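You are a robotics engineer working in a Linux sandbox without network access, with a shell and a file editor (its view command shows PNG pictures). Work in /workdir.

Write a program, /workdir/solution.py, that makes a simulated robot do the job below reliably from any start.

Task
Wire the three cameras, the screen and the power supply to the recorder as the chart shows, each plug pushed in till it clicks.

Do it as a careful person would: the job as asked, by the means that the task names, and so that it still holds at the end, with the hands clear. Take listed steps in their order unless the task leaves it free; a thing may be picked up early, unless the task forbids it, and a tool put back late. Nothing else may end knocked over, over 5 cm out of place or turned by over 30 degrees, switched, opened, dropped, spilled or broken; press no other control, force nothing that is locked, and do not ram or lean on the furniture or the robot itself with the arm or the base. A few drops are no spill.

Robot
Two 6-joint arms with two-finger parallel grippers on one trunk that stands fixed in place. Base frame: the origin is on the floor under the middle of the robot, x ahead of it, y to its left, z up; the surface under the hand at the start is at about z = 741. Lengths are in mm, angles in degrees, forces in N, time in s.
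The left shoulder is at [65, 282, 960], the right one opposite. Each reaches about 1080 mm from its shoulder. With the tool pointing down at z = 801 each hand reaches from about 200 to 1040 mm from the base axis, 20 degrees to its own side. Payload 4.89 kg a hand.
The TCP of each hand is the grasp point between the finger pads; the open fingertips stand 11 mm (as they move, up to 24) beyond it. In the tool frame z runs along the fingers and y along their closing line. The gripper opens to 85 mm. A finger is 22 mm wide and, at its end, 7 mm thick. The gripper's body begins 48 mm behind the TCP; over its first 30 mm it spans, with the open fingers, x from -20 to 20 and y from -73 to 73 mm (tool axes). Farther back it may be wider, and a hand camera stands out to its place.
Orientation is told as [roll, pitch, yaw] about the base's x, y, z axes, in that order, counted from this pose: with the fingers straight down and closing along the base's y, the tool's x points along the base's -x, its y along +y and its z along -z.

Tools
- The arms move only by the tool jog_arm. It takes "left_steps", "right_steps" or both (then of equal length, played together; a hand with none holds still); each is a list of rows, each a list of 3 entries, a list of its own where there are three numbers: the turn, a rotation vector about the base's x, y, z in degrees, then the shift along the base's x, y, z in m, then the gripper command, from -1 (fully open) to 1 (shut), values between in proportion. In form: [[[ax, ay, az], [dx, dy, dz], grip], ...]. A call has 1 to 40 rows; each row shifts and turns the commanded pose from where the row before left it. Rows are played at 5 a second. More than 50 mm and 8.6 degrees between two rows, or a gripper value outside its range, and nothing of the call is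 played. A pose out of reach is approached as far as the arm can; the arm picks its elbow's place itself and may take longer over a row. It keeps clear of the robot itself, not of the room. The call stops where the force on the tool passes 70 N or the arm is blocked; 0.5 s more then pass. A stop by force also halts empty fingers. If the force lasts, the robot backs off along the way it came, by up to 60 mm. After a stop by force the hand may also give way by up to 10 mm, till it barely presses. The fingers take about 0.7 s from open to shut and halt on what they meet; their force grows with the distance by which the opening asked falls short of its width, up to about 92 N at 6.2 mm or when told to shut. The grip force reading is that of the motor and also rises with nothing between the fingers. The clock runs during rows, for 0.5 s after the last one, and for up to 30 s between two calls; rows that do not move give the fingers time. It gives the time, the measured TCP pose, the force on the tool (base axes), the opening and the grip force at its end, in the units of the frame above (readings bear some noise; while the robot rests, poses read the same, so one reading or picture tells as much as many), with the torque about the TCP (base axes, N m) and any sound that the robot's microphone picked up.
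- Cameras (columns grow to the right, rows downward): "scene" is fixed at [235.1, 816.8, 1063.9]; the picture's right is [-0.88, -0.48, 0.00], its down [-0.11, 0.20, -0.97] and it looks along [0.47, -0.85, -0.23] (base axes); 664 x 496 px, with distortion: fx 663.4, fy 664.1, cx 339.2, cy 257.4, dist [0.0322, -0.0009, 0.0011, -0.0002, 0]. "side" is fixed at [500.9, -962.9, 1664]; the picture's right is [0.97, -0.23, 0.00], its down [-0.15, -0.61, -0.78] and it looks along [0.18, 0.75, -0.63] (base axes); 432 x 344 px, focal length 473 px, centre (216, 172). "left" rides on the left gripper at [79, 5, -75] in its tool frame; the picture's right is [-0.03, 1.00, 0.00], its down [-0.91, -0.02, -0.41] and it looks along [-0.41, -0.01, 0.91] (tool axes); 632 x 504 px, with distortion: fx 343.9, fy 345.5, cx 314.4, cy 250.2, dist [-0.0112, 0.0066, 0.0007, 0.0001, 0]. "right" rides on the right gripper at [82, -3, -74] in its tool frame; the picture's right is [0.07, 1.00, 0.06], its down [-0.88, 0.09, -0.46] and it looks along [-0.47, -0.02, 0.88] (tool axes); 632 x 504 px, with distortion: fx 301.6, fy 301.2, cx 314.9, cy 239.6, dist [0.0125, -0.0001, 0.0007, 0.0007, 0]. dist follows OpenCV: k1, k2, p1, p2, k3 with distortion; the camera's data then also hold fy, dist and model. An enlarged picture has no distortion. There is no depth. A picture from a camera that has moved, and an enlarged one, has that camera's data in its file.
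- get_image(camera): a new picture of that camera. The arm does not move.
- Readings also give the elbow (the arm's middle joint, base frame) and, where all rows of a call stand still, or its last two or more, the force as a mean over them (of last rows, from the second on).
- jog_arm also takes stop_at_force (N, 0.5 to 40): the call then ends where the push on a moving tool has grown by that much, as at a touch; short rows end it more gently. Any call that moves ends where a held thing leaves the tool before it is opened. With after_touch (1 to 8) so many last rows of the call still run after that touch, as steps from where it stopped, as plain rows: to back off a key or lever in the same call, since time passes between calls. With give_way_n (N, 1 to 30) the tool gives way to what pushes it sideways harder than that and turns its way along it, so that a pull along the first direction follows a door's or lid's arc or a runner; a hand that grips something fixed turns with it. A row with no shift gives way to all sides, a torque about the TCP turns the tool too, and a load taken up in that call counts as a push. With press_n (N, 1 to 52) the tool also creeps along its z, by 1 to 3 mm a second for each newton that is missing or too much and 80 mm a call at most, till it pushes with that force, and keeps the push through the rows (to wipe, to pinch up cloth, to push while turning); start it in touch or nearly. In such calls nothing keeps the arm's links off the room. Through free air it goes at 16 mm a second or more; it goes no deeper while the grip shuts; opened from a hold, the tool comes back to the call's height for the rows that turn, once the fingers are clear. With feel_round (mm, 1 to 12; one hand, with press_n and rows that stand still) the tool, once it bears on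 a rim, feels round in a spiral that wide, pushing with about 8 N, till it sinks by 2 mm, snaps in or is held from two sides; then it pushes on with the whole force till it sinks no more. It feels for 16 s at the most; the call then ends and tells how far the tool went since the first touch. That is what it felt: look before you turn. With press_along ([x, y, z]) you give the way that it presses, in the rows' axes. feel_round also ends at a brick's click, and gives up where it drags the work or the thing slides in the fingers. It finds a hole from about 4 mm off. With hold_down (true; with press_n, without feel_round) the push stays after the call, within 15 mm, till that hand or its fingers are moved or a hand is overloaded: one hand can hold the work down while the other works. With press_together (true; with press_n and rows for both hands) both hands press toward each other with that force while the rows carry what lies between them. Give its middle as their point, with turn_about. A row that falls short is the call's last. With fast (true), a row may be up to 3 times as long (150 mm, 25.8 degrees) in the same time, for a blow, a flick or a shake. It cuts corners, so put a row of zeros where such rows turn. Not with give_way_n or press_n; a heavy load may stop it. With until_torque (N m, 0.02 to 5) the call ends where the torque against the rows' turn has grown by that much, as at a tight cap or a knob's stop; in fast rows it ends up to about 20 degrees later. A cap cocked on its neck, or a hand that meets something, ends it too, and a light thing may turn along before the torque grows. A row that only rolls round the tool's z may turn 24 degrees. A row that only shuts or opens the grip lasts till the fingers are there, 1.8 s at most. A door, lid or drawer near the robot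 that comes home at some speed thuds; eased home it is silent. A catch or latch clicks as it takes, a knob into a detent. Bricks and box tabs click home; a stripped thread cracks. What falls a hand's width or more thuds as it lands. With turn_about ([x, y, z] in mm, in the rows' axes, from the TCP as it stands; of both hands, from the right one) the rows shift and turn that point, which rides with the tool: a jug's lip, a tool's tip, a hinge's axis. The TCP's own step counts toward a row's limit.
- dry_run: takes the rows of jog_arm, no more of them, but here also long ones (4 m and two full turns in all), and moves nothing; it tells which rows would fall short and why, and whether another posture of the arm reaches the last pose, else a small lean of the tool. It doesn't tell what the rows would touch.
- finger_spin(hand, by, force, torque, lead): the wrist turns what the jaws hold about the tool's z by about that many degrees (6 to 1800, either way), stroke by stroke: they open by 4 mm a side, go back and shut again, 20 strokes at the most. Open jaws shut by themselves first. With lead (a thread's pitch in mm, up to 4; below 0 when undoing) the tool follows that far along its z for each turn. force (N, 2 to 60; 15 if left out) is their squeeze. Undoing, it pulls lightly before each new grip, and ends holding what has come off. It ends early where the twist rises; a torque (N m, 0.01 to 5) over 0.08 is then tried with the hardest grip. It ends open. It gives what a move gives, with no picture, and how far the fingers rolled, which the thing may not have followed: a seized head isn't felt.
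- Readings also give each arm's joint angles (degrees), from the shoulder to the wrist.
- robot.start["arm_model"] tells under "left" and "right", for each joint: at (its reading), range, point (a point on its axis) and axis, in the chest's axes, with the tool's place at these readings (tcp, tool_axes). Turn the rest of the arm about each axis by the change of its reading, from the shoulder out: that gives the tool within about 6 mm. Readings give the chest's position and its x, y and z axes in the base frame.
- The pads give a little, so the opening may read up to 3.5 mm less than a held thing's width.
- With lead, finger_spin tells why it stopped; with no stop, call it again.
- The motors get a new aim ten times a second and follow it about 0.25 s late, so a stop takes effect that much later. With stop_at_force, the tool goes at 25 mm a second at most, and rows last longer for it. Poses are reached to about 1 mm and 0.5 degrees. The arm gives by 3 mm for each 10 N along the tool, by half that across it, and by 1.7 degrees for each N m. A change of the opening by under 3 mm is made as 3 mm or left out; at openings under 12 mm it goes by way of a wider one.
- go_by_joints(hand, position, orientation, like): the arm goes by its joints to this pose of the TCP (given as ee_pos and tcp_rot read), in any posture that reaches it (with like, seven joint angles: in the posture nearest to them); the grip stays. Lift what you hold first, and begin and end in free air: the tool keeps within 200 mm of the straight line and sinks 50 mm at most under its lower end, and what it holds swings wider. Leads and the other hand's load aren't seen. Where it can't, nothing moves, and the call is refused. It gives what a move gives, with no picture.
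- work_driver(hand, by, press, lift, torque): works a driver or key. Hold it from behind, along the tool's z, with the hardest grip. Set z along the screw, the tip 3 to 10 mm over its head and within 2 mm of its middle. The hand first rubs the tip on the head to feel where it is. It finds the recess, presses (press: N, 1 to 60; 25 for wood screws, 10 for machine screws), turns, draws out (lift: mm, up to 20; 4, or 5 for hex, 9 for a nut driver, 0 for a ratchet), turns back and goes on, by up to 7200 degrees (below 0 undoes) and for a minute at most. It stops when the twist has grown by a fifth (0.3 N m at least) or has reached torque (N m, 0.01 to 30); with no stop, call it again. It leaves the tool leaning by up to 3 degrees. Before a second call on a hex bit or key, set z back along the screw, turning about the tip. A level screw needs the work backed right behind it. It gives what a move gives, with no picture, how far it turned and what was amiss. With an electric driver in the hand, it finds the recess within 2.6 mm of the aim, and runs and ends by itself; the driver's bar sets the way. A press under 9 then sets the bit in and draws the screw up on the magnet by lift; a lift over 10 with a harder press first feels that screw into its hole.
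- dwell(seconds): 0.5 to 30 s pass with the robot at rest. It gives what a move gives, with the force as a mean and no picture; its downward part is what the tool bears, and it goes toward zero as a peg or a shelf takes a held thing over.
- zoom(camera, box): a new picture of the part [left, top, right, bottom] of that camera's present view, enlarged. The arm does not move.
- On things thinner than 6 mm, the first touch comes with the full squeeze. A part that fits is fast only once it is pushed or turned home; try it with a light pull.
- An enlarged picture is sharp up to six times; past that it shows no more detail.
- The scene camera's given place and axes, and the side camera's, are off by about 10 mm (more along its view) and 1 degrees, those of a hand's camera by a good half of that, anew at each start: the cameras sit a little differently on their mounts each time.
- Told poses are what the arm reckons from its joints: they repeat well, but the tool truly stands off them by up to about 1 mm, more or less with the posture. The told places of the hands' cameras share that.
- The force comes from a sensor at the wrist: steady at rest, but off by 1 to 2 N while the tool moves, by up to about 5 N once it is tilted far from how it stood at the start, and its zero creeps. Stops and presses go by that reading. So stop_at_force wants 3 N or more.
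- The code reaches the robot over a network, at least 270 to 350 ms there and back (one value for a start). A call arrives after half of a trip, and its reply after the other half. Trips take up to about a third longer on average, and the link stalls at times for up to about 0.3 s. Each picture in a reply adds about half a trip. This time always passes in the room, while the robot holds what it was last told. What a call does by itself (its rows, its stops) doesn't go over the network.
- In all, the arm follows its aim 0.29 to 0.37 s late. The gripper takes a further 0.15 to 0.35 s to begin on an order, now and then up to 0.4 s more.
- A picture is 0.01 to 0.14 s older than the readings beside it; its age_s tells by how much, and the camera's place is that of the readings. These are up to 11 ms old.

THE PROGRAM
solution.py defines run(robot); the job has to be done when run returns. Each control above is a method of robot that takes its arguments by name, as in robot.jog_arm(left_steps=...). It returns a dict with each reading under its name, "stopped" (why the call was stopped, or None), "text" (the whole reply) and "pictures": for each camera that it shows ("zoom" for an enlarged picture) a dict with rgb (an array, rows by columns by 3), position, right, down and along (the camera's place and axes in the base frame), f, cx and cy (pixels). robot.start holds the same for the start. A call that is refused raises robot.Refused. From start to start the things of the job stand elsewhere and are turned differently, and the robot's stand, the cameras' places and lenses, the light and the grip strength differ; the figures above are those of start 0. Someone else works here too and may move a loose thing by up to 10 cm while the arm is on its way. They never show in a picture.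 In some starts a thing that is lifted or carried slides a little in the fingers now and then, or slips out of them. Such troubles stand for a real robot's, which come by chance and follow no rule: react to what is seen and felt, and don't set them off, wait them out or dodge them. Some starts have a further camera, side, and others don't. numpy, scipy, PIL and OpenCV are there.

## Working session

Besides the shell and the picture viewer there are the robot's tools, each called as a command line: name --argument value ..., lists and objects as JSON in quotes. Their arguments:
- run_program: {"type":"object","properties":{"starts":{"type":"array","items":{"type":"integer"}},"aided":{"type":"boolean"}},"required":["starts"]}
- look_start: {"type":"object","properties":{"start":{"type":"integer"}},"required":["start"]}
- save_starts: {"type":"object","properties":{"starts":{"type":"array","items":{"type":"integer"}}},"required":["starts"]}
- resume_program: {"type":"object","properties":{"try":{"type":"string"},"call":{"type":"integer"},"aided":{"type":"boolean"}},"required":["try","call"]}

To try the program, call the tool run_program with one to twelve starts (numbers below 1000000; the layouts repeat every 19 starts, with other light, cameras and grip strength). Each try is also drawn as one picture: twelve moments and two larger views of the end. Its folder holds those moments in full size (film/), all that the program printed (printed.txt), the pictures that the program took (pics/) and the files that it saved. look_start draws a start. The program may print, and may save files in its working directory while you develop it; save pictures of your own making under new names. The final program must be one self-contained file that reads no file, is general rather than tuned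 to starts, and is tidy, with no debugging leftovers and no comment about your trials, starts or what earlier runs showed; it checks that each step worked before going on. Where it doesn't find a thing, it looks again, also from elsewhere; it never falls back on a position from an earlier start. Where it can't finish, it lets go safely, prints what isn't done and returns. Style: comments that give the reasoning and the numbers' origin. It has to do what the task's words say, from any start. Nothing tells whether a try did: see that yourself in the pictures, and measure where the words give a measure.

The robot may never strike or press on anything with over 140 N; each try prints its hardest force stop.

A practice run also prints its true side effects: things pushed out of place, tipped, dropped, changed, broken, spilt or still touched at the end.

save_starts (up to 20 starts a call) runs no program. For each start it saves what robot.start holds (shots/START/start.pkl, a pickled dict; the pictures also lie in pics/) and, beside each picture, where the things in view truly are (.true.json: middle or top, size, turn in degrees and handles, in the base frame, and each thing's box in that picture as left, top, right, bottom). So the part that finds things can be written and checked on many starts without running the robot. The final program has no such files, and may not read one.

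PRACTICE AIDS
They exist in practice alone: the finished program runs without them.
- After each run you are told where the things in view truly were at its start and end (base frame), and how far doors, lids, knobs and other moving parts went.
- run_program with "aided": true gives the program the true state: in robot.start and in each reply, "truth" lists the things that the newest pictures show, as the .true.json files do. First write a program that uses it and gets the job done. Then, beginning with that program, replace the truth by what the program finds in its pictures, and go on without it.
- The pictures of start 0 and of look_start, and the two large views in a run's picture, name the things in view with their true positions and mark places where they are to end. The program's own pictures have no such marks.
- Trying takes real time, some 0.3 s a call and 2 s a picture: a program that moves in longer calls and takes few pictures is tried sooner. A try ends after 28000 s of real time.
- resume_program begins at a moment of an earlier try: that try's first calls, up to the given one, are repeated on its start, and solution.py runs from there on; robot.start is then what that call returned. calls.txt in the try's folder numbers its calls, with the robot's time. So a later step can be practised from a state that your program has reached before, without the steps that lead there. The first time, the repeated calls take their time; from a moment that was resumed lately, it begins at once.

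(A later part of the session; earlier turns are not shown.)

```bash
cd /workdir && wc -l src/*.py dev/*.py && cat dev/build.sh && cat src/a_rig.py
```

```text
  261 src/a_rig.py
  298 src/b_row.py
   90 src/c_chart.py
  208 src/d_plugs.py
  409 src/e_job.py
   44 dev/base.py
   14 dev/cal1.py
   55 dev/cal2.py
   24 dev/e1.py
   16 dev/e2.py
   39 dev/e3.py
   14 dev/e4.py
    5 dev/e5.py
    9 dev/ed.py
   45 dev/hook.py
   39 dev/m1.py
   16 dev/mont.py
   51 dev/rec.py
    9 dev/t_lab.py
   14 dev/t_row.py
   10 dev/tri.py
   12 dev/vp.py
 1682 total
cd /workdir; cat src/*.py "$@" dev/hook.py > solution.py; python -c "import ast;ast.parse(open('solution.py').read())"
"""Wire three cameras, a screen and a power supply to a recorder, as its chart shows.

1. Find the row of devices, its sockets and their labels, and read the chart.
2. Calibrate both hand cameras on the sockets, which also places the sockets.
3. Plug by plug: survey the table, take a plug (first drawing it clear by its cord if
   the fingers have no room), measure how it sits in the fingers, push it in till it clicks.
4. Look at every socket once more and redo what is not seated.

Lengths are in mm, angles in degrees, forces in N, all in the base frame unless said otherwise.
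"""
import re
from dataclasses import dataclass, replace
from functools import lru_cache
from itertools import product

import cv2
import numpy as np
from PIL import Image, ImageDraw, ImageFont
from scipy import ndimage
from scipy.optimize import least_squares
from scipy.spatial.transform import Rotation

UP = np.array([0.0, 0.0, 1.0])
TABLE_HEIGHT = 741.0  # from the robot's description; it only aims the first look
SOCKET_HEIGHT = 40.0  # of a socket's middle over the foot of its device


@dataclass(frozen=True)
class Kind:
    """A type of connector, with its sizes as measured in calibrated close-ups."""
    body: tuple    # length, width, height of the part that is held
    nose: tuple    # length, width, height of the part that goes in
    mouth: tuple   # width, height of the socket inside its frame
    round: bool
    labels: tuple  # the sockets that take it


NETWORK = Kind((30.0, 17.0, 15.0), (13.0, 12.0, 8.2), (13.0, 9.1), False,
               ("1", "2", "3", "4", "DOOR", "TILL", "STOCK"))
VIDEO = Kind((30.0, 21.0, 13.0), (9.0, 14.0, 4.6), (15.1, 5.7), False, ("SCREEN", "VIDEO"))
BARREL = Kind((30.0, 13.0, 13.0), (10.0, 5.5, 5.5), (6.4, 6.4), True, ("POWER", "12 V"))
KINDS = (NETWORK, VIDEO, BARREL)  # in the task's order: cameras, screen, and the power last
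KIND_OF_SOCKET = {label: kind for kind in KINDS for label in kind.labels}


class Trouble(Exception):
    """A step did not work; the text tells which."""


# ---------------------------------------------------------------- geometry

def turned(roll=0.0, pitch=0.0, yaw=0.0):
    return Rotation.from_euler("xyz", [roll, pitch, yaw], degrees=True).as_matrix()


def tool_axes(roll=0.0, pitch=0.0, yaw=0.0):
    """The tool's axes (columns) for an orientation as the robot tells it."""
    return turned(roll, pitch, yaw) @ np.diag([-1.0, 1.0, -1.0])


def ahead(heading):
    return turned(yaw=heading)[:, 0]


def leftward(heading):
    return turned(yaw=heading)[:, 1]


def heading_of(vector):
    return float(np.degrees(np.arctan2(vector[1], vector[0])))


def wrapped(angle):
    return (angle + 180.0) % 360.0 - 180.0


def plane_grid(middle, across, down, width, height, scale):
    """The points of a picture laid on a plane, with scale pixels to the mm."""
    columns, rows = ((np.arange(n) - (n - 1) / 2) / scale
                     for n in (int(width * scale), int(height * scale)))
    return middle + columns[None, :, None] * across + rows[:, None, None] * down


def lookup(image, pixels):
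    """Values of a one-channel image at (column, row) places, interpolated."""
    return ndimage.map_coordinates(image, [pixels[..., 1], pixels[..., 0]], order=1, mode="nearest")


# ---------------------------------------------------------------- cameras and arms

class View:
    """A hand camera's picture, with the error of the camera's mount taken out."""

    def __init__(self, picture, mount_error):
        self.picture = picture
        self.rgb = picture["rgb"]
        told = np.array([picture["right"], picture["down"], picture["along"]])
        self.eye = picture["position"] + mount_error[:3] @ told
        self.axes = Rotation.from_rotvec(mount_error[3:], degrees=True).as_matrix().T @ told

    def project(self, points):
        p = self.picture
        local = (np.asarray(points) - self.eye) @ self.axes.T
        depth = np.maximum(local[..., 2], 1.0)
        x, y = local[..., 0] / depth, local[..., 1] / depth
        if "dist" in p:
            k1, k2, p1, p2, k3 = p["dist"]
            r2 = np.minimum(x * x + y * y, 2.5)  # the polynomial holds only inside the picture
            radial = 1 + r2 * (k1 + r2 * (k2 + r2 * k3))
            x, y = (x * radial + 2 * p1 * x * y + p2 * (r2 + 2 * x * x),
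                    y * radial + 2 * p2 * x * y + p1 * (r2 + 2 * y * y))
        return np.stack([p["cx"] + p["f"] * x, p["cy"] + p.get("fy", p["f"]) * y], axis=-1)

    def shows(self, points, margin=0):
        pixels = self.project(points)
        size = np.array(self.rgb.shape[1::-1])
        return np.all((pixels >= margin) & (pixels <= size - 1 - margin), axis=-1)

    def sample(self, grid):
        """The picture redrawn on a grid of points."""
        return cv2.remap(self.rgb, self.project(grid).astype(np.float32), None,
                         cv2.INTER_LINEAR, borderMode=cv2.BORDER_REPLICATE).astype(np.float32)


class Hand:
    """One arm with its gripper and camera."""

    def __init__(self, rig, name):
        self.rig, self.name = rig, name
        self.side = 1 if name == "left" else -1
        self.opening = 85.0
        # Rows count from the commanded pose, which differs from the measured one under load.
        self.aim = self.pose()
        self.lens = rig.reply["pictures"].get(name) or rig.robot.get_image(camera=name)["pictures"][name]
        position, axes = self.aim
        self.mount_place = (self.lens["position"] - position) @ axes
        self.mount_axes = np.array([self.lens[k] for k in ("right", "down", "along")]) @ axes
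        self.mount_error = np.zeros(6)  # shift and turn, in the camera's axes

    def read(self, what):
        return np.array(self.rig.reply[f"{self.name}_{what}"], dtype=float)

    def pose(self):
        return self.read("ee_pos"), tool_axes(*self.read("tcp_rot"))

    def move(self, *poses, **options):
        return self.rig.move({self: poses}, **options)

    def shift(self, by, **options):
        return self.move((self.aim[0] + by, self.aim[1]), **options)

    def reaches(self, *poses):
        """Whether the arm can go through these poses from where it is."""
        rows = [row + [0.0] for row in self.rig.rows(self, poses, step=400.0, turn_step=60.0)]
        text = self.rig.robot.dry_run(**{f"{self.name}_steps": rows})["text"]
        if "fall short" in text: NOTE('dry', self.name, [p[0].round() for p in poses], text[28:150])  # DEV
        return "fall short" not in text

    def grip(self, opening):
        self.opening = opening
        self.move()

    def camera(self):
        """The camera's geometry at the present pose, without taking a picture."""
        position, axes = self.pose()
        right, down, along = self.mount_axes @ axes.T
        return View({**self.lens, "position": position + axes @ self.mount_place,
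                     "right": right, "down": down, "along": along}, self.mount_error)

    def past_fingers(self, points):
        """Which sight lines pass the fingertips (x to 11, z to 24 in the tool) with room to spare."""
        position, axes = self.pose()
        eye = (self.camera().eye - position) @ axes
        rays = (points - position) @ axes - eye
        return rays[..., 0] * (24 - eye[2]) > (13 - eye[0]) * rays[..., 2]

    def look(self, points=None):
        """A new picture; with points, enlarged to the box round them. None if that is out of view."""
        if points is None:
            reply = self.rig.robot.get_image(camera=self.name)
            return View(reply["pictures"][self.name], self.mount_error)
        pixels = self.camera().project(points).reshape(-1, 2)
        size = np.array(self.lens["rgb"].shape[1::-1])
        low, high = np.clip(pixels.min(axis=0), 0, size), np.clip(pixels.max(axis=0), 0, size)
        if min(high - low) < 12:
            return None
        box = [int(v) for v in (*np.floor(low), *np.ceil(high))]
        return View(self.rig.robot.zoom(camera=self.name, box=box)["pictures"]["zoom"], self.mount_error)

    def viewpoint(self, target, distance, axes, slant=18.0):
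        """The pose from which the target lies slant degrees off the tool's z, toward the fingers.

        The picture spans about -8 to 56 degrees and the fingertips begin at 35.
        """
        ray = axes @ [-np.sin(np.radians(slant)), 0.0, np.cos(np.radians(slant))]
        return target - distance * ray - axes @ self.mount_place, axes

    def rest(self):
        """High up before its own shoulder joint, out of the other arm's way."""
        return np.array([500.0, 500.0 * self.side, 1130.0]), tool_axes()


class Rig:
    """The robot: turns poses into rows and keeps the newest readings."""

    MOST_ROWS = 40

    def __init__(self, robot):
        self.robot, self.reply = robot, robot.start
        self.clicks = 0  # how many the microphone has heard
        self.left, self.right = self.hands = Hand(self, "left"), Hand(self, "right")

    def other(self, hand):
        return self.right if hand is self.left else self.left

    def rows(self, hand, poses, step, turn_step=8.0):
        """Straight lines through the poses. The robot plays rows of up to 50 mm and 8.6 degrees."""
        rows = []
        position, axes = hand.aim
        for new_position, new_axes in poses:
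            shift = new_position - position
            turn = Rotation.from_matrix(new_axes @ axes.T).as_rotvec(degrees=True)
            count = int(max(np.linalg.norm(shift) / step, np.linalg.norm(turn) / turn_step)) + 1
            rows += [[(turn / count).tolist(), (shift / count / 1000).tolist()]] * count
            position, axes = new_position, new_axes
        return rows

    def move(self, paths, step=45.0, **options):
        """Take each hand through its poses, step mm a row at most. False if it was stopped."""
        rows = {hand: self.rows(hand, poses, step) for hand, poses in paths.items()}
        count = max(map(len, rows.values())) + 1  # a still row lets the arm and its picture settle
        for hand, own in rows.items():
            own += [[[0.0] * 3, [0.0] * 3]] * (count - len(own))
            rows[hand] = [row + [float(1 - 2 * hand.opening / 85)] for row in own]
        for first in range(0, count, self.MOST_ROWS):
            steps = {f"{hand.name}_steps": own[first:first + self.MOST_ROWS] for hand, own in rows.items()}
            self.reply = self.robot.jog_arm(**steps, **options)
            self.clicks += bool(re.search(r"^heard:.*(snap|click)", self.reply["text"], re.MULTILINE))
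            if self.reply["stopped"]:
                for hand in paths:  # a stop puts the commanded pose where the tool got to
                    hand.aim = hand.pose()
                return False
        for hand, poses in paths.items():
            if poses:
                hand.aim = poses[-1]
        return True

    def travel(self, paths, **options):
        """A move through free air. False unless every hand arrived."""
        arrived = self.move(paths, **options)
        for hand in paths:
            if np.linalg.norm(hand.pose()[0] - hand.aim[0]) > 4:  # poses are met to about 1 mm
                hand.aim, arrived = hand.pose(), False
        return arrived

    def bring(self, hand, pose):
        """One hand goes to a pose in free air while the other makes room."""
        other = self.other(hand)
        paths = {hand: [pose], other: [other.rest()]}
        return self.travel(paths) or (self.travel({other: [other.rest()]}) and self.travel(paths))
```

```bash
cd /workdir && cat src/e_job.py
```

```text
# ---------------------------------------------------------------- handling plugs

FINGERTIP = 24.0     # beyond the TCP, with the fingers nearly shut
LEAN = 20.0          # the tool leans back so that its 75 mm body clears the devices
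CARRY_HEIGHT = 62.0  # of a carried plug: just over the seated ones, and no height to fall from
PLAY = 7.0           # the fingers open by this much over a plug's width; sockets are 35 mm apart
CORD_GRIP = 2.5      # the opening that holds a 4.5 mm cord with some 30 N
HARDEST_PUSH = 58.0  # a plug takes up to 49 N, and the robot halts at 70


def raised(pose, by):
    return pose[0] + by * UP, pose[1]


def gripper_hull(opening):
    """Points on the outside of the fingers, their links, the body and the camera, in the tool's axes."""
    back = np.arange(0.0, 131.0, 5.0)
    half = opening / 2
    depth = np.interp(back, [0, 35, 40, 70, 90], [11, 11, 14, 20, 38])
    width = np.interp(back, [0, 5, 35, 50, 90], [half + 7, half + 13, half + 14, half + 31, 67])
    sides = [np.stack([x * depth, y * width, FINGERTIP - back], axis=1) for x, y in product((-1, 1), (-1, -0.5, 0, 0.5, 1))]
    return np.vstack(sides + [list(product((60, 105), (-25, 0, 25), (-60, -100)))])


def finger_room(kind):
    """Points round a plug, in its axes: where no cord may lie, and where no other plug may."""
    spots = np.array(list(product(range(-24, 27, 2), np.arange(-30, 30.1, 1.5), [0])))
    aside = np.abs(spots[:, 1]) - kind.body[1] / 2 - PLAY / 2
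    gripped = np.abs(spots[:, 0] + 3) <= 13
    # A cord along the plug's back would be caught between the fingers too. They are 13 mm thick.
    return spots[gripped & (aside < 2) | (np.abs(spots[:, 1]) < 5)], spots[gripped & (aside < 13)]


def crowding(patch, clutter, kind, plug):
    """The area in mm2 of cords in the pads' way and of other plugs under the fingers."""
    level = plug[0], turned(yaw=heading_of(plug[1][:, 0]))
    return 3 * sum(lookup(things, patch.cells(placed(level, spots))).sum() for things, spots in zip(clutter, finger_room(kind)))


class Wiring:
    """The job's steps. Each raises Trouble if it did not work, with nothing left in the hand."""

    def __init__(self, rig, row):
        self.rig, self.row = rig, row
        self.inward = ahead(row.heading)
        self.seated = set()    # labels of the sockets whose plugs have clicked
        self.doubtful = set()  # those that have to be looked at
        self.looks = 0

    def plug_pose(self, label, gap=0.0):
        """The pose of a plug whose body is gap short of home."""
        return self.row.sockets[label] - (KIND_OF_SOCKET[label].body[0] / 2 + gap) * self.inward, turned(yaw=self.row.heading)

    def grip_pose(self, place, heading, lean, clearance):
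        """The tool's pose with its fingertips, 22 mm wide, beside a place and just clear of the table."""
        axes = tool_axes(pitch=-lean, yaw=heading)
        height = self.row.foot[2] + clearance + 11 * np.sin(np.radians(lean))
        return np.append(place[:2], height) - FINGERTIP * axes[:, 2], axes

    def is_clear(self, pose, opening):
        """Whether the gripper keeps off the devices and the seated plugs."""
        points = placed(pose, gripper_hull(opening))
        near_plug = (np.abs(placed(inverted(self.plug_pose(label, 10)), points)) < (30, 13, 10) for label in self.seated)
        return not (self.row.in_device(points).any() or any(near.all(axis=1).any() for near in near_plug))

    def hands_for(self, place):
        """Each hand in turn, the nearer first, with the other out of its way."""
        for hand in sorted(self.rig.hands, key=lambda hand: -hand.side * place[1]):
            other = self.rig.other(hand)
            if np.linalg.norm(other.aim[0] - other.rest()[0]) > 5:
                self.rig.travel({other: [other.rest()]})
            yield hand

    # ------------------------------------------------------------ looking

    def look_down(self, hands, middle, width, depth):
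        """A Patch as seen by the first hand that gets over it, from a new side each time."""
        self.looks += 1
        roll = (0, 4, -4)[self.looks % 3]
        for hand in hands:
            for lean in (0, 10, 20):  # leaning back lengthens the reach
                # 45 degrees of the picture are free of the fingers, and at 350 mm the hand clears the screen.
                pose = hand.viewpoint(middle, max(1.3 * depth, 350), tool_axes(roll, -lean, self.row.heading), slant=12)
                if hand.reaches(pose) and self.rig.travel({hand: [pose]}):
                    patch = Patch(hand, self.row, middle, width, depth)
                    KEEP('patch', hand=hand.name, pose=hand.pose(), args=(middle, width, depth), seated=set(self.seated))  # DEV
                    return patch
        raise Trouble("no view of that part of the table")

    def loose_plugs(self, patch, lead):
        return patch.plugs(lead, [self.plug_pose(label) for label in lead.ends if label in self.seated])

    def choose(self, lead):
        """The next plug of a lead and its socket: left plug to left socket, so that the cord does not cross."""
        row = self.row
        labels = sorted(set(lead.ends) - self.seated, key=lambda label: row.along(row.sockets[label]))
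        home = np.mean([row.along(row.sockets[label]) for label in lead.ends])
        found = []
        for along in [home] + sorted((-400, 0, 400), key=lambda along: abs(along - home)):
            middle = row.point(along, before=150)
            patch = self.look_down(self.hands_for(middle), middle, 600, 400)
            for plug in self.loose_plugs(patch, lead):
                if all(np.linalg.norm(plug[0] - other[0]) > 10 for other, _ in found):
                    found.append((plug, crowding(patch, patch.clutter(lead, plug), lead.kind, plug) > 10))
            if len(found) >= len(labels):
                break
        if not found:
            raise Trouble("no loose plug found")
        pairs = zip(sorted(found[:len(labels)], key=lambda seen: row.along(seen[0][0])), labels)
        # A free plug first, as its going may free the other; then the one that drags the other least.
        (plug, _), label = min(pairs, key=lambda pair: (pair[0][1], np.linalg.norm(pair[0][0][0] - row.sockets[pair[1]])))
        return plug, label

    def plug_in_socket(self, lead, label):
        """The pose of the plug that sticks in a socket, however deep; None if two looks show none."""
        halfway = self.plug_pose(label, 5)
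        for _ in range(2):
            patch = self.look_down(self.hands_for(halfway[0]), halfway[0] - 25 * self.inward, 200, 160)
            seen = patch.view, patch.masks[lead.colour], lead.kind
            pose = fit_pose(*seen, search_pose(*seen, halfway, ON_TABLE, (6, 3), 1.0, range(-9, 10, 3)), ON_TABLE)
            NOTE('in socket', label, round(float(likeness(*seen, pose)[0]), 2), placed(inverted(self.plug_pose(label)), pose[0]).round(1))  # DEV
            if likeness(*seen, pose)[0] > 0.3:  # half of a black plug's outline is lost against its device
                return pose
        return None

    def measure_hold(self, hand, lead, held):
        """The plug's pose in the tool, as the hand's camera sees it; held is how it lay on the table.

        A plug may have lain tilted or have slid since. From behind, its front and rear edges tell
        its height and pitch, though not how far it sticks out. None if it is too far askew to push.
        """
        expected = composed(hand.pose(), held)
        view = hand.look(placed(expected, list(product((-36, 30), (-20, 20), (-20, 20)))))
        below = placed(expected, [list(product(range(-36, -21, 2), range(-20, 21, 2), [-18]))])
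        masks = colour_masks(balance(view, below))
        seen = view, np.float32(masks[lead.colour]), lead.kind
        pose = fit_pose(*seen, search_pose(*seen, expected, IN_FINGERS, (0, 9), 1.0, range(-30, 31, 3)), IN_FINGERS)
        KEEP('hold', hand=hand.name, pose=hand.pose(), held=held, colour=lead.colour)  # DEV
        points, normals = outline(lead.kind, pose, view)
        rear = (points + normals)[(normals[:, 2] < -0.6) & (np.abs(points[:, 1]) > 3)]
        hidden = lookup(np.float32(np.any(list(masks.values()), axis=0)), view.project(placed(pose, rear)))
        shift, turn = composed(inverted(expected), pose)
        pitch = -np.degrees(np.arcsin(turn[2, 0]))
        NOTE('hold', round(float(likeness(*seen, pose)[0]), 2), 'hidden', hidden.mean().round(2), shift.round(1), pitch.round(1), 'expected', OFF(lead, expected), 'fit', OFF(lead, pose))  # DEV
        if np.sum(hidden < 0.5) < 3:  # a cord hangs before the rear edge
            return held
        return nudged(held, [2, 4], [shift[2], pitch]) if -3 < shift[2] < 6 and -10 < pitch < 16 else None

    def sight_socket(self, hand, label):
        """The socket's place as this camera has it now, so that its errors and the arm's cancel."""
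        place = self.row.sockets[label]
        view = hand.look(self.row.front_grid(place - 20 * UP, 70, 70, 0.5))
        KEEP('sight', hand=hand.name, pose=hand.pose(), label=label)  # DEV
        for mouth in find_mouths(view, self.row, place, 26, 20, KIND_OF_SOCKET[label]):
            ray = mouth - view.eye
            seen = view.eye + ray * ((place - view.eye) @ self.inward) / (ray @ self.inward)
            NOTE('sight', label, (seen - place).round(2))  # DEV
            if np.linalg.norm(seen - place) < 3:
                return seen
        return place

    # ------------------------------------------------------------ taking and laying down

    def above(self, pose):
        return raised(pose, self.row.foot[2] + CARRY_HEIGHT + FINGERTIP - pose[0][2])

    def carry(self, hand, *poses):
        """Move gently; False where the cord snags or the load slips out."""
        return hand.move(*poses, step=15, stop_at_force=12)

    def lower(self, hand, pose):
        """Go down onto a pose, halting at a touch. How far it stayed short."""
        if not hand.move(pose, step=5, stop_at_force=5):
            hand.shift(1.5 * UP)
        return hand.pose()[0][2] - pose[0][2]

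    def let_go(self, hand):
        """Open just enough and draw the fingers out, up and away from the devices."""
        if hand.opening <= CORD_GRIP:
            hand.grip(max(float(hand.read("grip_width")) + PLAY, 14))
        rise = max(self.above(hand.aim)[0][2] - hand.aim[0][2], 30)
        hand.shift(rise * UP - 5 * self.inward, step=15, stop_at_force=25)

    def take(self, hand, pose, opening, shut):
        """Close the fingers at a pose. The width of what they hold."""
        hand.opening = opening
        if not self.rig.travel({hand: [raised(self.above(pose), 50), self.above(pose)]}):
            raise Trouble("the arm did not get there")
        if self.lower(hand, pose) > 6.5:  # a finger may stand on a cord, but on nothing taller
            self.let_go(hand)
            raise Trouble("something is in the fingers' way")
        hand.grip(shut)
        return float(hand.read("grip_width"))

    def lay_down(self, hand, pose, lift):
        """Carry the load lift above a pose and set it down there, or where it snags."""
        height = max(pose[0][2] + lift, hand.aim[0][2])
        self.carry(hand, *(raised(each, height - each[0][2]) for each in (hand.aim, pose)))
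        if hand.read("grip_width") > 1:
            self.lower(hand, raised(hand.aim, pose[0][2] - hand.aim[0][2]))
        self.let_go(hand)

    def draw_clear(self, patch, lead, plug, label):
        """Take a plug that the fingers cannot get at by its cord, and lay it in the open."""
        row, clutter = self.row, patch.clutter(lead, plug)
        pads = np.array(list(product(range(-12, 13, 3), range(-20, 21, 2), [0])))
        grips = []
        for count, cord in enumerate(patch.cord(lead, plug)[2:]):
            things, plugs = (lookup(kind, patch.cells(placed(cord, pads))) for kind in clutter)
            cost = 2 * count + things[np.abs(pads[:, 1]) < 9].sum() * 3 + things[np.abs(pads[:, 1]) < 15].sum() + 10 * plugs.sum()
            heading = row.heading + wrapped(2 * (heading_of(cord[1][:, 0]) - row.heading)) / 2
            grips.append((cost, self.grip_pose(cord[0], heading, lean=0, clearance=0.7)))
        grips = [pose for _, pose in sorted(grips, key=lambda grip: grip[0]) if self.is_clear(pose, 16)]
        hand, grip = next(((hand, pose) for hand in self.hands_for(plug[0]) for pose in grips[:1] + grips[-1:]
                           if hand.reaches(self.above(pose), pose)), (None, None))
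        if grip is None:
            raise Trouble("neither the plug nor its cord can be reached")
        # The new place: room all round, nose toward the devices, not far off, and toward its socket.
        crowd = cv2.GaussianBlur(np.maximum(clutter[0] + clutter[1], ~patch.seen), (0, 0), 5)
        around = np.array(list(product(range(-30, 25, 4), range(-32, 33, 4), [0])))
        wanted = wrapped(row.heading - heading_of(plug[1][:, 0]))
        goal, places = self.plug_pose(label, 110)[0], []
        for turn, x, y in product({0, np.clip(wanted, -35, 35), np.clip(wanted, -70, 70)}, *[range(-80, 81, 10)] * 2):
            new = plug[0] + (x, y, 0), turned(yaw=heading_of(plug[1][:, 0]) + turn)
            cost = (4 * lookup(crowd, patch.cells(placed(new, around))).sum() + 0.5 * abs(np.hypot(x, y) - 40) + 0.3 * abs(wanted - turn)
                    + 0.3 * np.linalg.norm(new[0] - goal) + 2 * max(0, abs(row.before(new[0]) - 170) - 90))
            places.append((cost, turn, new[0]))
        _, turn, place = min(places, key=lambda place: place[0])
        NOTE('draw', hand.name, 'grip', placed(inverted(plug), grip[0]).round(), 'by', (place - plug[0]).round(), round(turn))  # DEV
        self.take(hand, grip, 16, CORD_GRIP)
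        NOTE('cord width', hand.read('grip_width'), hand.read('grasp_force'))  # DEV
        self.lay_down(hand, composed((place + UP, turned(yaw=turn)), (grip[0] - plug[0], grip[1])), lift=22)

    def roll_over(self, hand, plug):
        """Lay a held plug that lay on its side down at a slant, from which it tips onto a broad face."""
        level = plug[0], turned(yaw=heading_of(plug[1][:, 0]))
        tool = composed(inverted(level), hand.aim)
        way = 1 if self.looks % 4 < 2 else -1  # a twisted cord undoes one of the two ways
        poses = [composed(nudged(level, [2, 3], [9, roll]), tool) for roll in (58 * way, -58 * way)]
        self.lay_down(hand, next((pose for pose in poses if self.is_clear(pose, 30) and hand.reaches(self.above(pose), pose)), hand.aim), lift=30)

    # ------------------------------------------------------------ plugging in

    def push_home(self, hand, label, held):
        """Push the held plug into the socket before it till it clicks. False if it did not."""
        kind = KIND_OF_SOCKET[label]
        tip = placed(held, [kind.body[0] / 2 + kind.nose[0], 0, 0])
        clicks, zero = self.rig.clicks, hand.read("wrist_force")
        mouth = self.sight_socket(hand, label)

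        def beyond():
            return placed(hand.pose(), tip) - mouth

        # Each stage starts from the tip's measured place, which takes out the arm's lag of a mm or so.
        for depth in (-10, -3, 5.5):
            NOTE('stage', (beyond() @ turned(yaw=self.row.heading)).round(1), level=1 if depth > 0 else 2)  # DEV
            if depth > beyond() @ self.inward and not hand.shift(depth * self.inward - beyond(), step=3, stop_at_force=14):
                break
        NOTE('entered', (beyond() @ turned(yaw=self.row.heading)).round(1), hand.read("wrist_force") - zero)  # DEV
        if hand.read("grip_width") < 5:
            return False
        if beyond() @ self.inward < 2:  # not past its chamfer: it bears on the socket's rim
            hand.move(press_n=12, feel_round=4, press_along=self.inward.tolist())
            hand.aim = hand.pose()
            NOTE('felt', (beyond() @ turned(yaw=self.row.heading)).round(1), hand.read("wrist_force") - zero)  # DEV
        for _ in range(18):
            load = hand.read("wrist_force") - zero
            push = -load @ self.inward
            NOTE('push', round(beyond() @ self.inward, 1), round(push), self.rig.clicks - clicks, level=2)  # DEV
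            # The arm gives 0.3 mm for each N: a step adds 7 N at most, and eases what presses sideways.
            if push > (22 if self.rig.clicks > clicks else HARDEST_PUSH - 6) or hand.read("grip_width") < 5:
                break
            hand.shift(2 * self.inward + 0.05 * (load + push * self.inward))
        NOTE('pushed', (beyond() @ turned(yaw=self.row.heading)).round(1), load, 'click', self.rig.clicks - clicks)  # DEV
        hand.shift(min((hand.pose()[0] - hand.aim[0]) @ self.inward + 0.5, 0) * self.inward)
        return self.rig.clicks > clicks

    def insert(self, hand, lead, label, held):
        """Carry the held plug to its socket and seat it. False if it did not click."""
        kind = lead.kind

        def tool_at(gap, pitch=0.0):
            return composed(nudged(self.plug_pose(label, gap), 4, pitch), inverted(held))

        # Nose down and 90 mm back, the plug shows against the bare table.
        if not self.carry(hand, self.above(hand.aim), self.above(tool_at(90, pitch=15))):
            return False
        held = self.measure_hold(hand, lead, held)
        if held is None or not self.is_clear(tool_at(3), kind.body[1]):
            return False
        before = tool_at(kind.nose[0] + 22)  # from here the mouth shows over the plug's nose
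        if not self.carry(hand, self.above(before), before):
            return False
        if self.push_home(hand, label, held):
            return True
        hand.shift(((before[0] - hand.aim[0]) @ self.inward) * self.inward, step=4, stop_at_force=40)
        if (hand.pose()[0] - before[0]) @ self.inward > 15:
            self.let_go(hand)
            raise Trouble(f"the plug is stuck in {label}")
        return False

    def hand_for(self, label, place):
        """The hand on a place's side, if it can push a plug into the socket, or else the other."""
        pushing = raised(self.grip_pose(self.row.sockets[label], self.row.heading, LEAN, 0), SOCKET_HEIGHT)
        for hand in self.hands_for(place):
            if hand.reaches(pushing):
                return hand
        raise Trouble(f"{label} is out of reach")

    def take_plug(self, hand, kind, plug, grip):
        """Grip a plug hard. Its pose in the tool, where the pads centre and square it."""
        width = self.take(hand, grip, kind.body[1] + PLAY, 0)
        NOTE('width', width, 'short', (hand.pose()[0] - grip[0]).round(1))  # DEV
        if not kind.body[2] - 2 < width < kind.body[1] + 1.5:
            self.let_go(hand)
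            raise Trouble("the fingers did not close on the plug")
        return placed(inverted(hand.pose()), plug[0]) * (1, 0, 1), tool_axes(pitch=-LEAN).T

    def plug_grip(self, plug, clearance):
        """Fingertips 3 mm behind the body's middle stay 8 mm off the device when the plug is home."""
        return self.grip_pose(placed(plug, [-3, 0, 0]), heading_of(plug[1][:, 0]), LEAN, clearance)

    def inspect(self, lead, label):
        """Look at a socket, and push home a plug that sticks in it without being seated."""
        plug = self.plug_in_socket(lead, label)
        self.doubtful.discard(label)
        if plug is None:
            self.seated.discard(label)
            return
        # A seated body is 1 mm off the front, and the catch takes over the last 3 mm.
        gap = (self.plug_pose(label)[0] - plug[0]) @ self.inward
        if gap > 2.5 or label not in self.seated:
            self.seated.discard(label)
            self.doubtful.add(label)
            hand, plug = self.hand_for(label, plug[0]), self.plug_pose(label, gap)
            held = self.take_plug(hand, lead.kind, plug, self.plug_grip(plug, SOCKET_HEIGHT - lead.kind.body[2] / 2))
            clicked = self.push_home(hand, label, held)
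            self.let_go(hand)
            if not clicked and gap > 2.5:
                raise Trouble(f"the plug in {label} does not go home")
            self.seated.add(label)
            self.doubtful.discard(label)

    def advance(self, lead, fussy):
        """Seat one more plug of a lead, or else make it easier to take. If not fussy, cords beside it do not matter."""
        for label in self.doubtful.intersection(lead.ends):
            return self.inspect(lead, label)
        kind, (surveyed, label) = lead.kind, self.choose(lead)
        hand = self.hand_for(label, surveyed[0] + self.row.sockets[label])
        patch = self.look_down(self.hands_for(hand.side * leftward(0)), placed(surveyed, [-20, 0, 0]), 300, 240)
        # Two views agree only on a plug that lies on the table and has not been moved between them.
        plug = next((plug for plug in self.loose_plugs(patch, lead) if np.linalg.norm(plug[0] - surveyed[0]) < 5), None)
        if plug is None:
            raise Trouble("the plug is not where it was seen")
        hand = next(self.hands_for(hand.side * leftward(0)))
        grip = self.plug_grip(plug, clearance=1.2)
        crowded = fussy and crowding(patch, patch.clutter(lead, plug), kind, plug) > 10
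        NOTE('==', lead.colour, label, hand.name, plug[0].round(), round(heading_of(plug[1][:, 0])), 'off', OFF(lead, plug), 'crowd', round(crowding(patch, patch.clutter(lead, plug), kind, plug)), 'clear', self.is_clear(grip, kind.body[1] + PLAY))  # DEV
        if crowded or not self.is_clear(grip, kind.body[1] + PLAY) or not hand.reaches(self.above(grip), grip):
            return self.draw_clear(patch, lead, plug, label)
        held = self.take_plug(hand, kind, plug, grip)
        if not kind.round and hand.read("grip_width") < np.mean(kind.body[1:]):
            return self.roll_over(hand, plug)
        self.doubtful.add(label)
        if not self.insert(hand, lead, label, held):
            self.lay_down(hand, grip, lift=self.above(grip)[0][2] - grip[0][2])
            raise Trouble(f"the plug did not go into {label}")
        self.let_go(hand)
        self.seated.add(label)
        self.doubtful.discard(label)

    def connect(self, lead):
        """Work on a lead till both its plugs are seated, or five steps in a row have seated none."""
        setbacks = 0
        while setbacks < 5 and not (self.seated - self.doubtful).issuperset(lead.ends):
            count = len(self.seated - self.doubtful)
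            try:
                self.advance(lead, fussy=setbacks % 3 < 2)
            except Trouble as trouble:
                print(f"{lead.colour} lead: {trouble}")
                NOTE('TROUBLE', trouble)  # DEV
            setbacks = 0 if len(self.seated - self.doubtful) > count else setbacks + 1

    def wire(self, leads):
        """Connect the leads, then check every socket; repeat while something is left. The sockets that are."""
        labels = {label for lead in leads for label in lead.ends}
        for _ in range(3):
            for lead in leads:
                self.connect(lead)
            clicks, self.doubtful = self.rig.clicks, set(labels)
            for lead in leads:
                self.connect(lead)
            if self.seated - self.doubtful == labels and self.rig.clicks == clicks:
                break
        return labels - (self.seated - self.doubtful)


def run(robot):
    rig = Rig(robot)
    row = measure_row(rig)
    KEEP('row', foot=row.foot, heading=row.heading, sockets=row.sockets, left=rig.left.mount_error, right=rig.right.mount_error)  # DEV
    # In the task's order, and the shorter spans first: a long one hangs across its neighbours' plugs.
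    leads = sorted(read_chart(rig, row), key=lambda lead: (
        KINDS.index(lead.kind), np.linalg.norm(row.sockets[lead.ends[0]] - row.sockets[lead.ends[1]])))
    undone = Wiring(rig, row).wire(leads)
    rig.travel({hand: [hand.rest()] for hand in rig.hands})
    print("not plugged in: " + ", ".join(sorted(undone)) if undone else "all ten plugs are seated")
```

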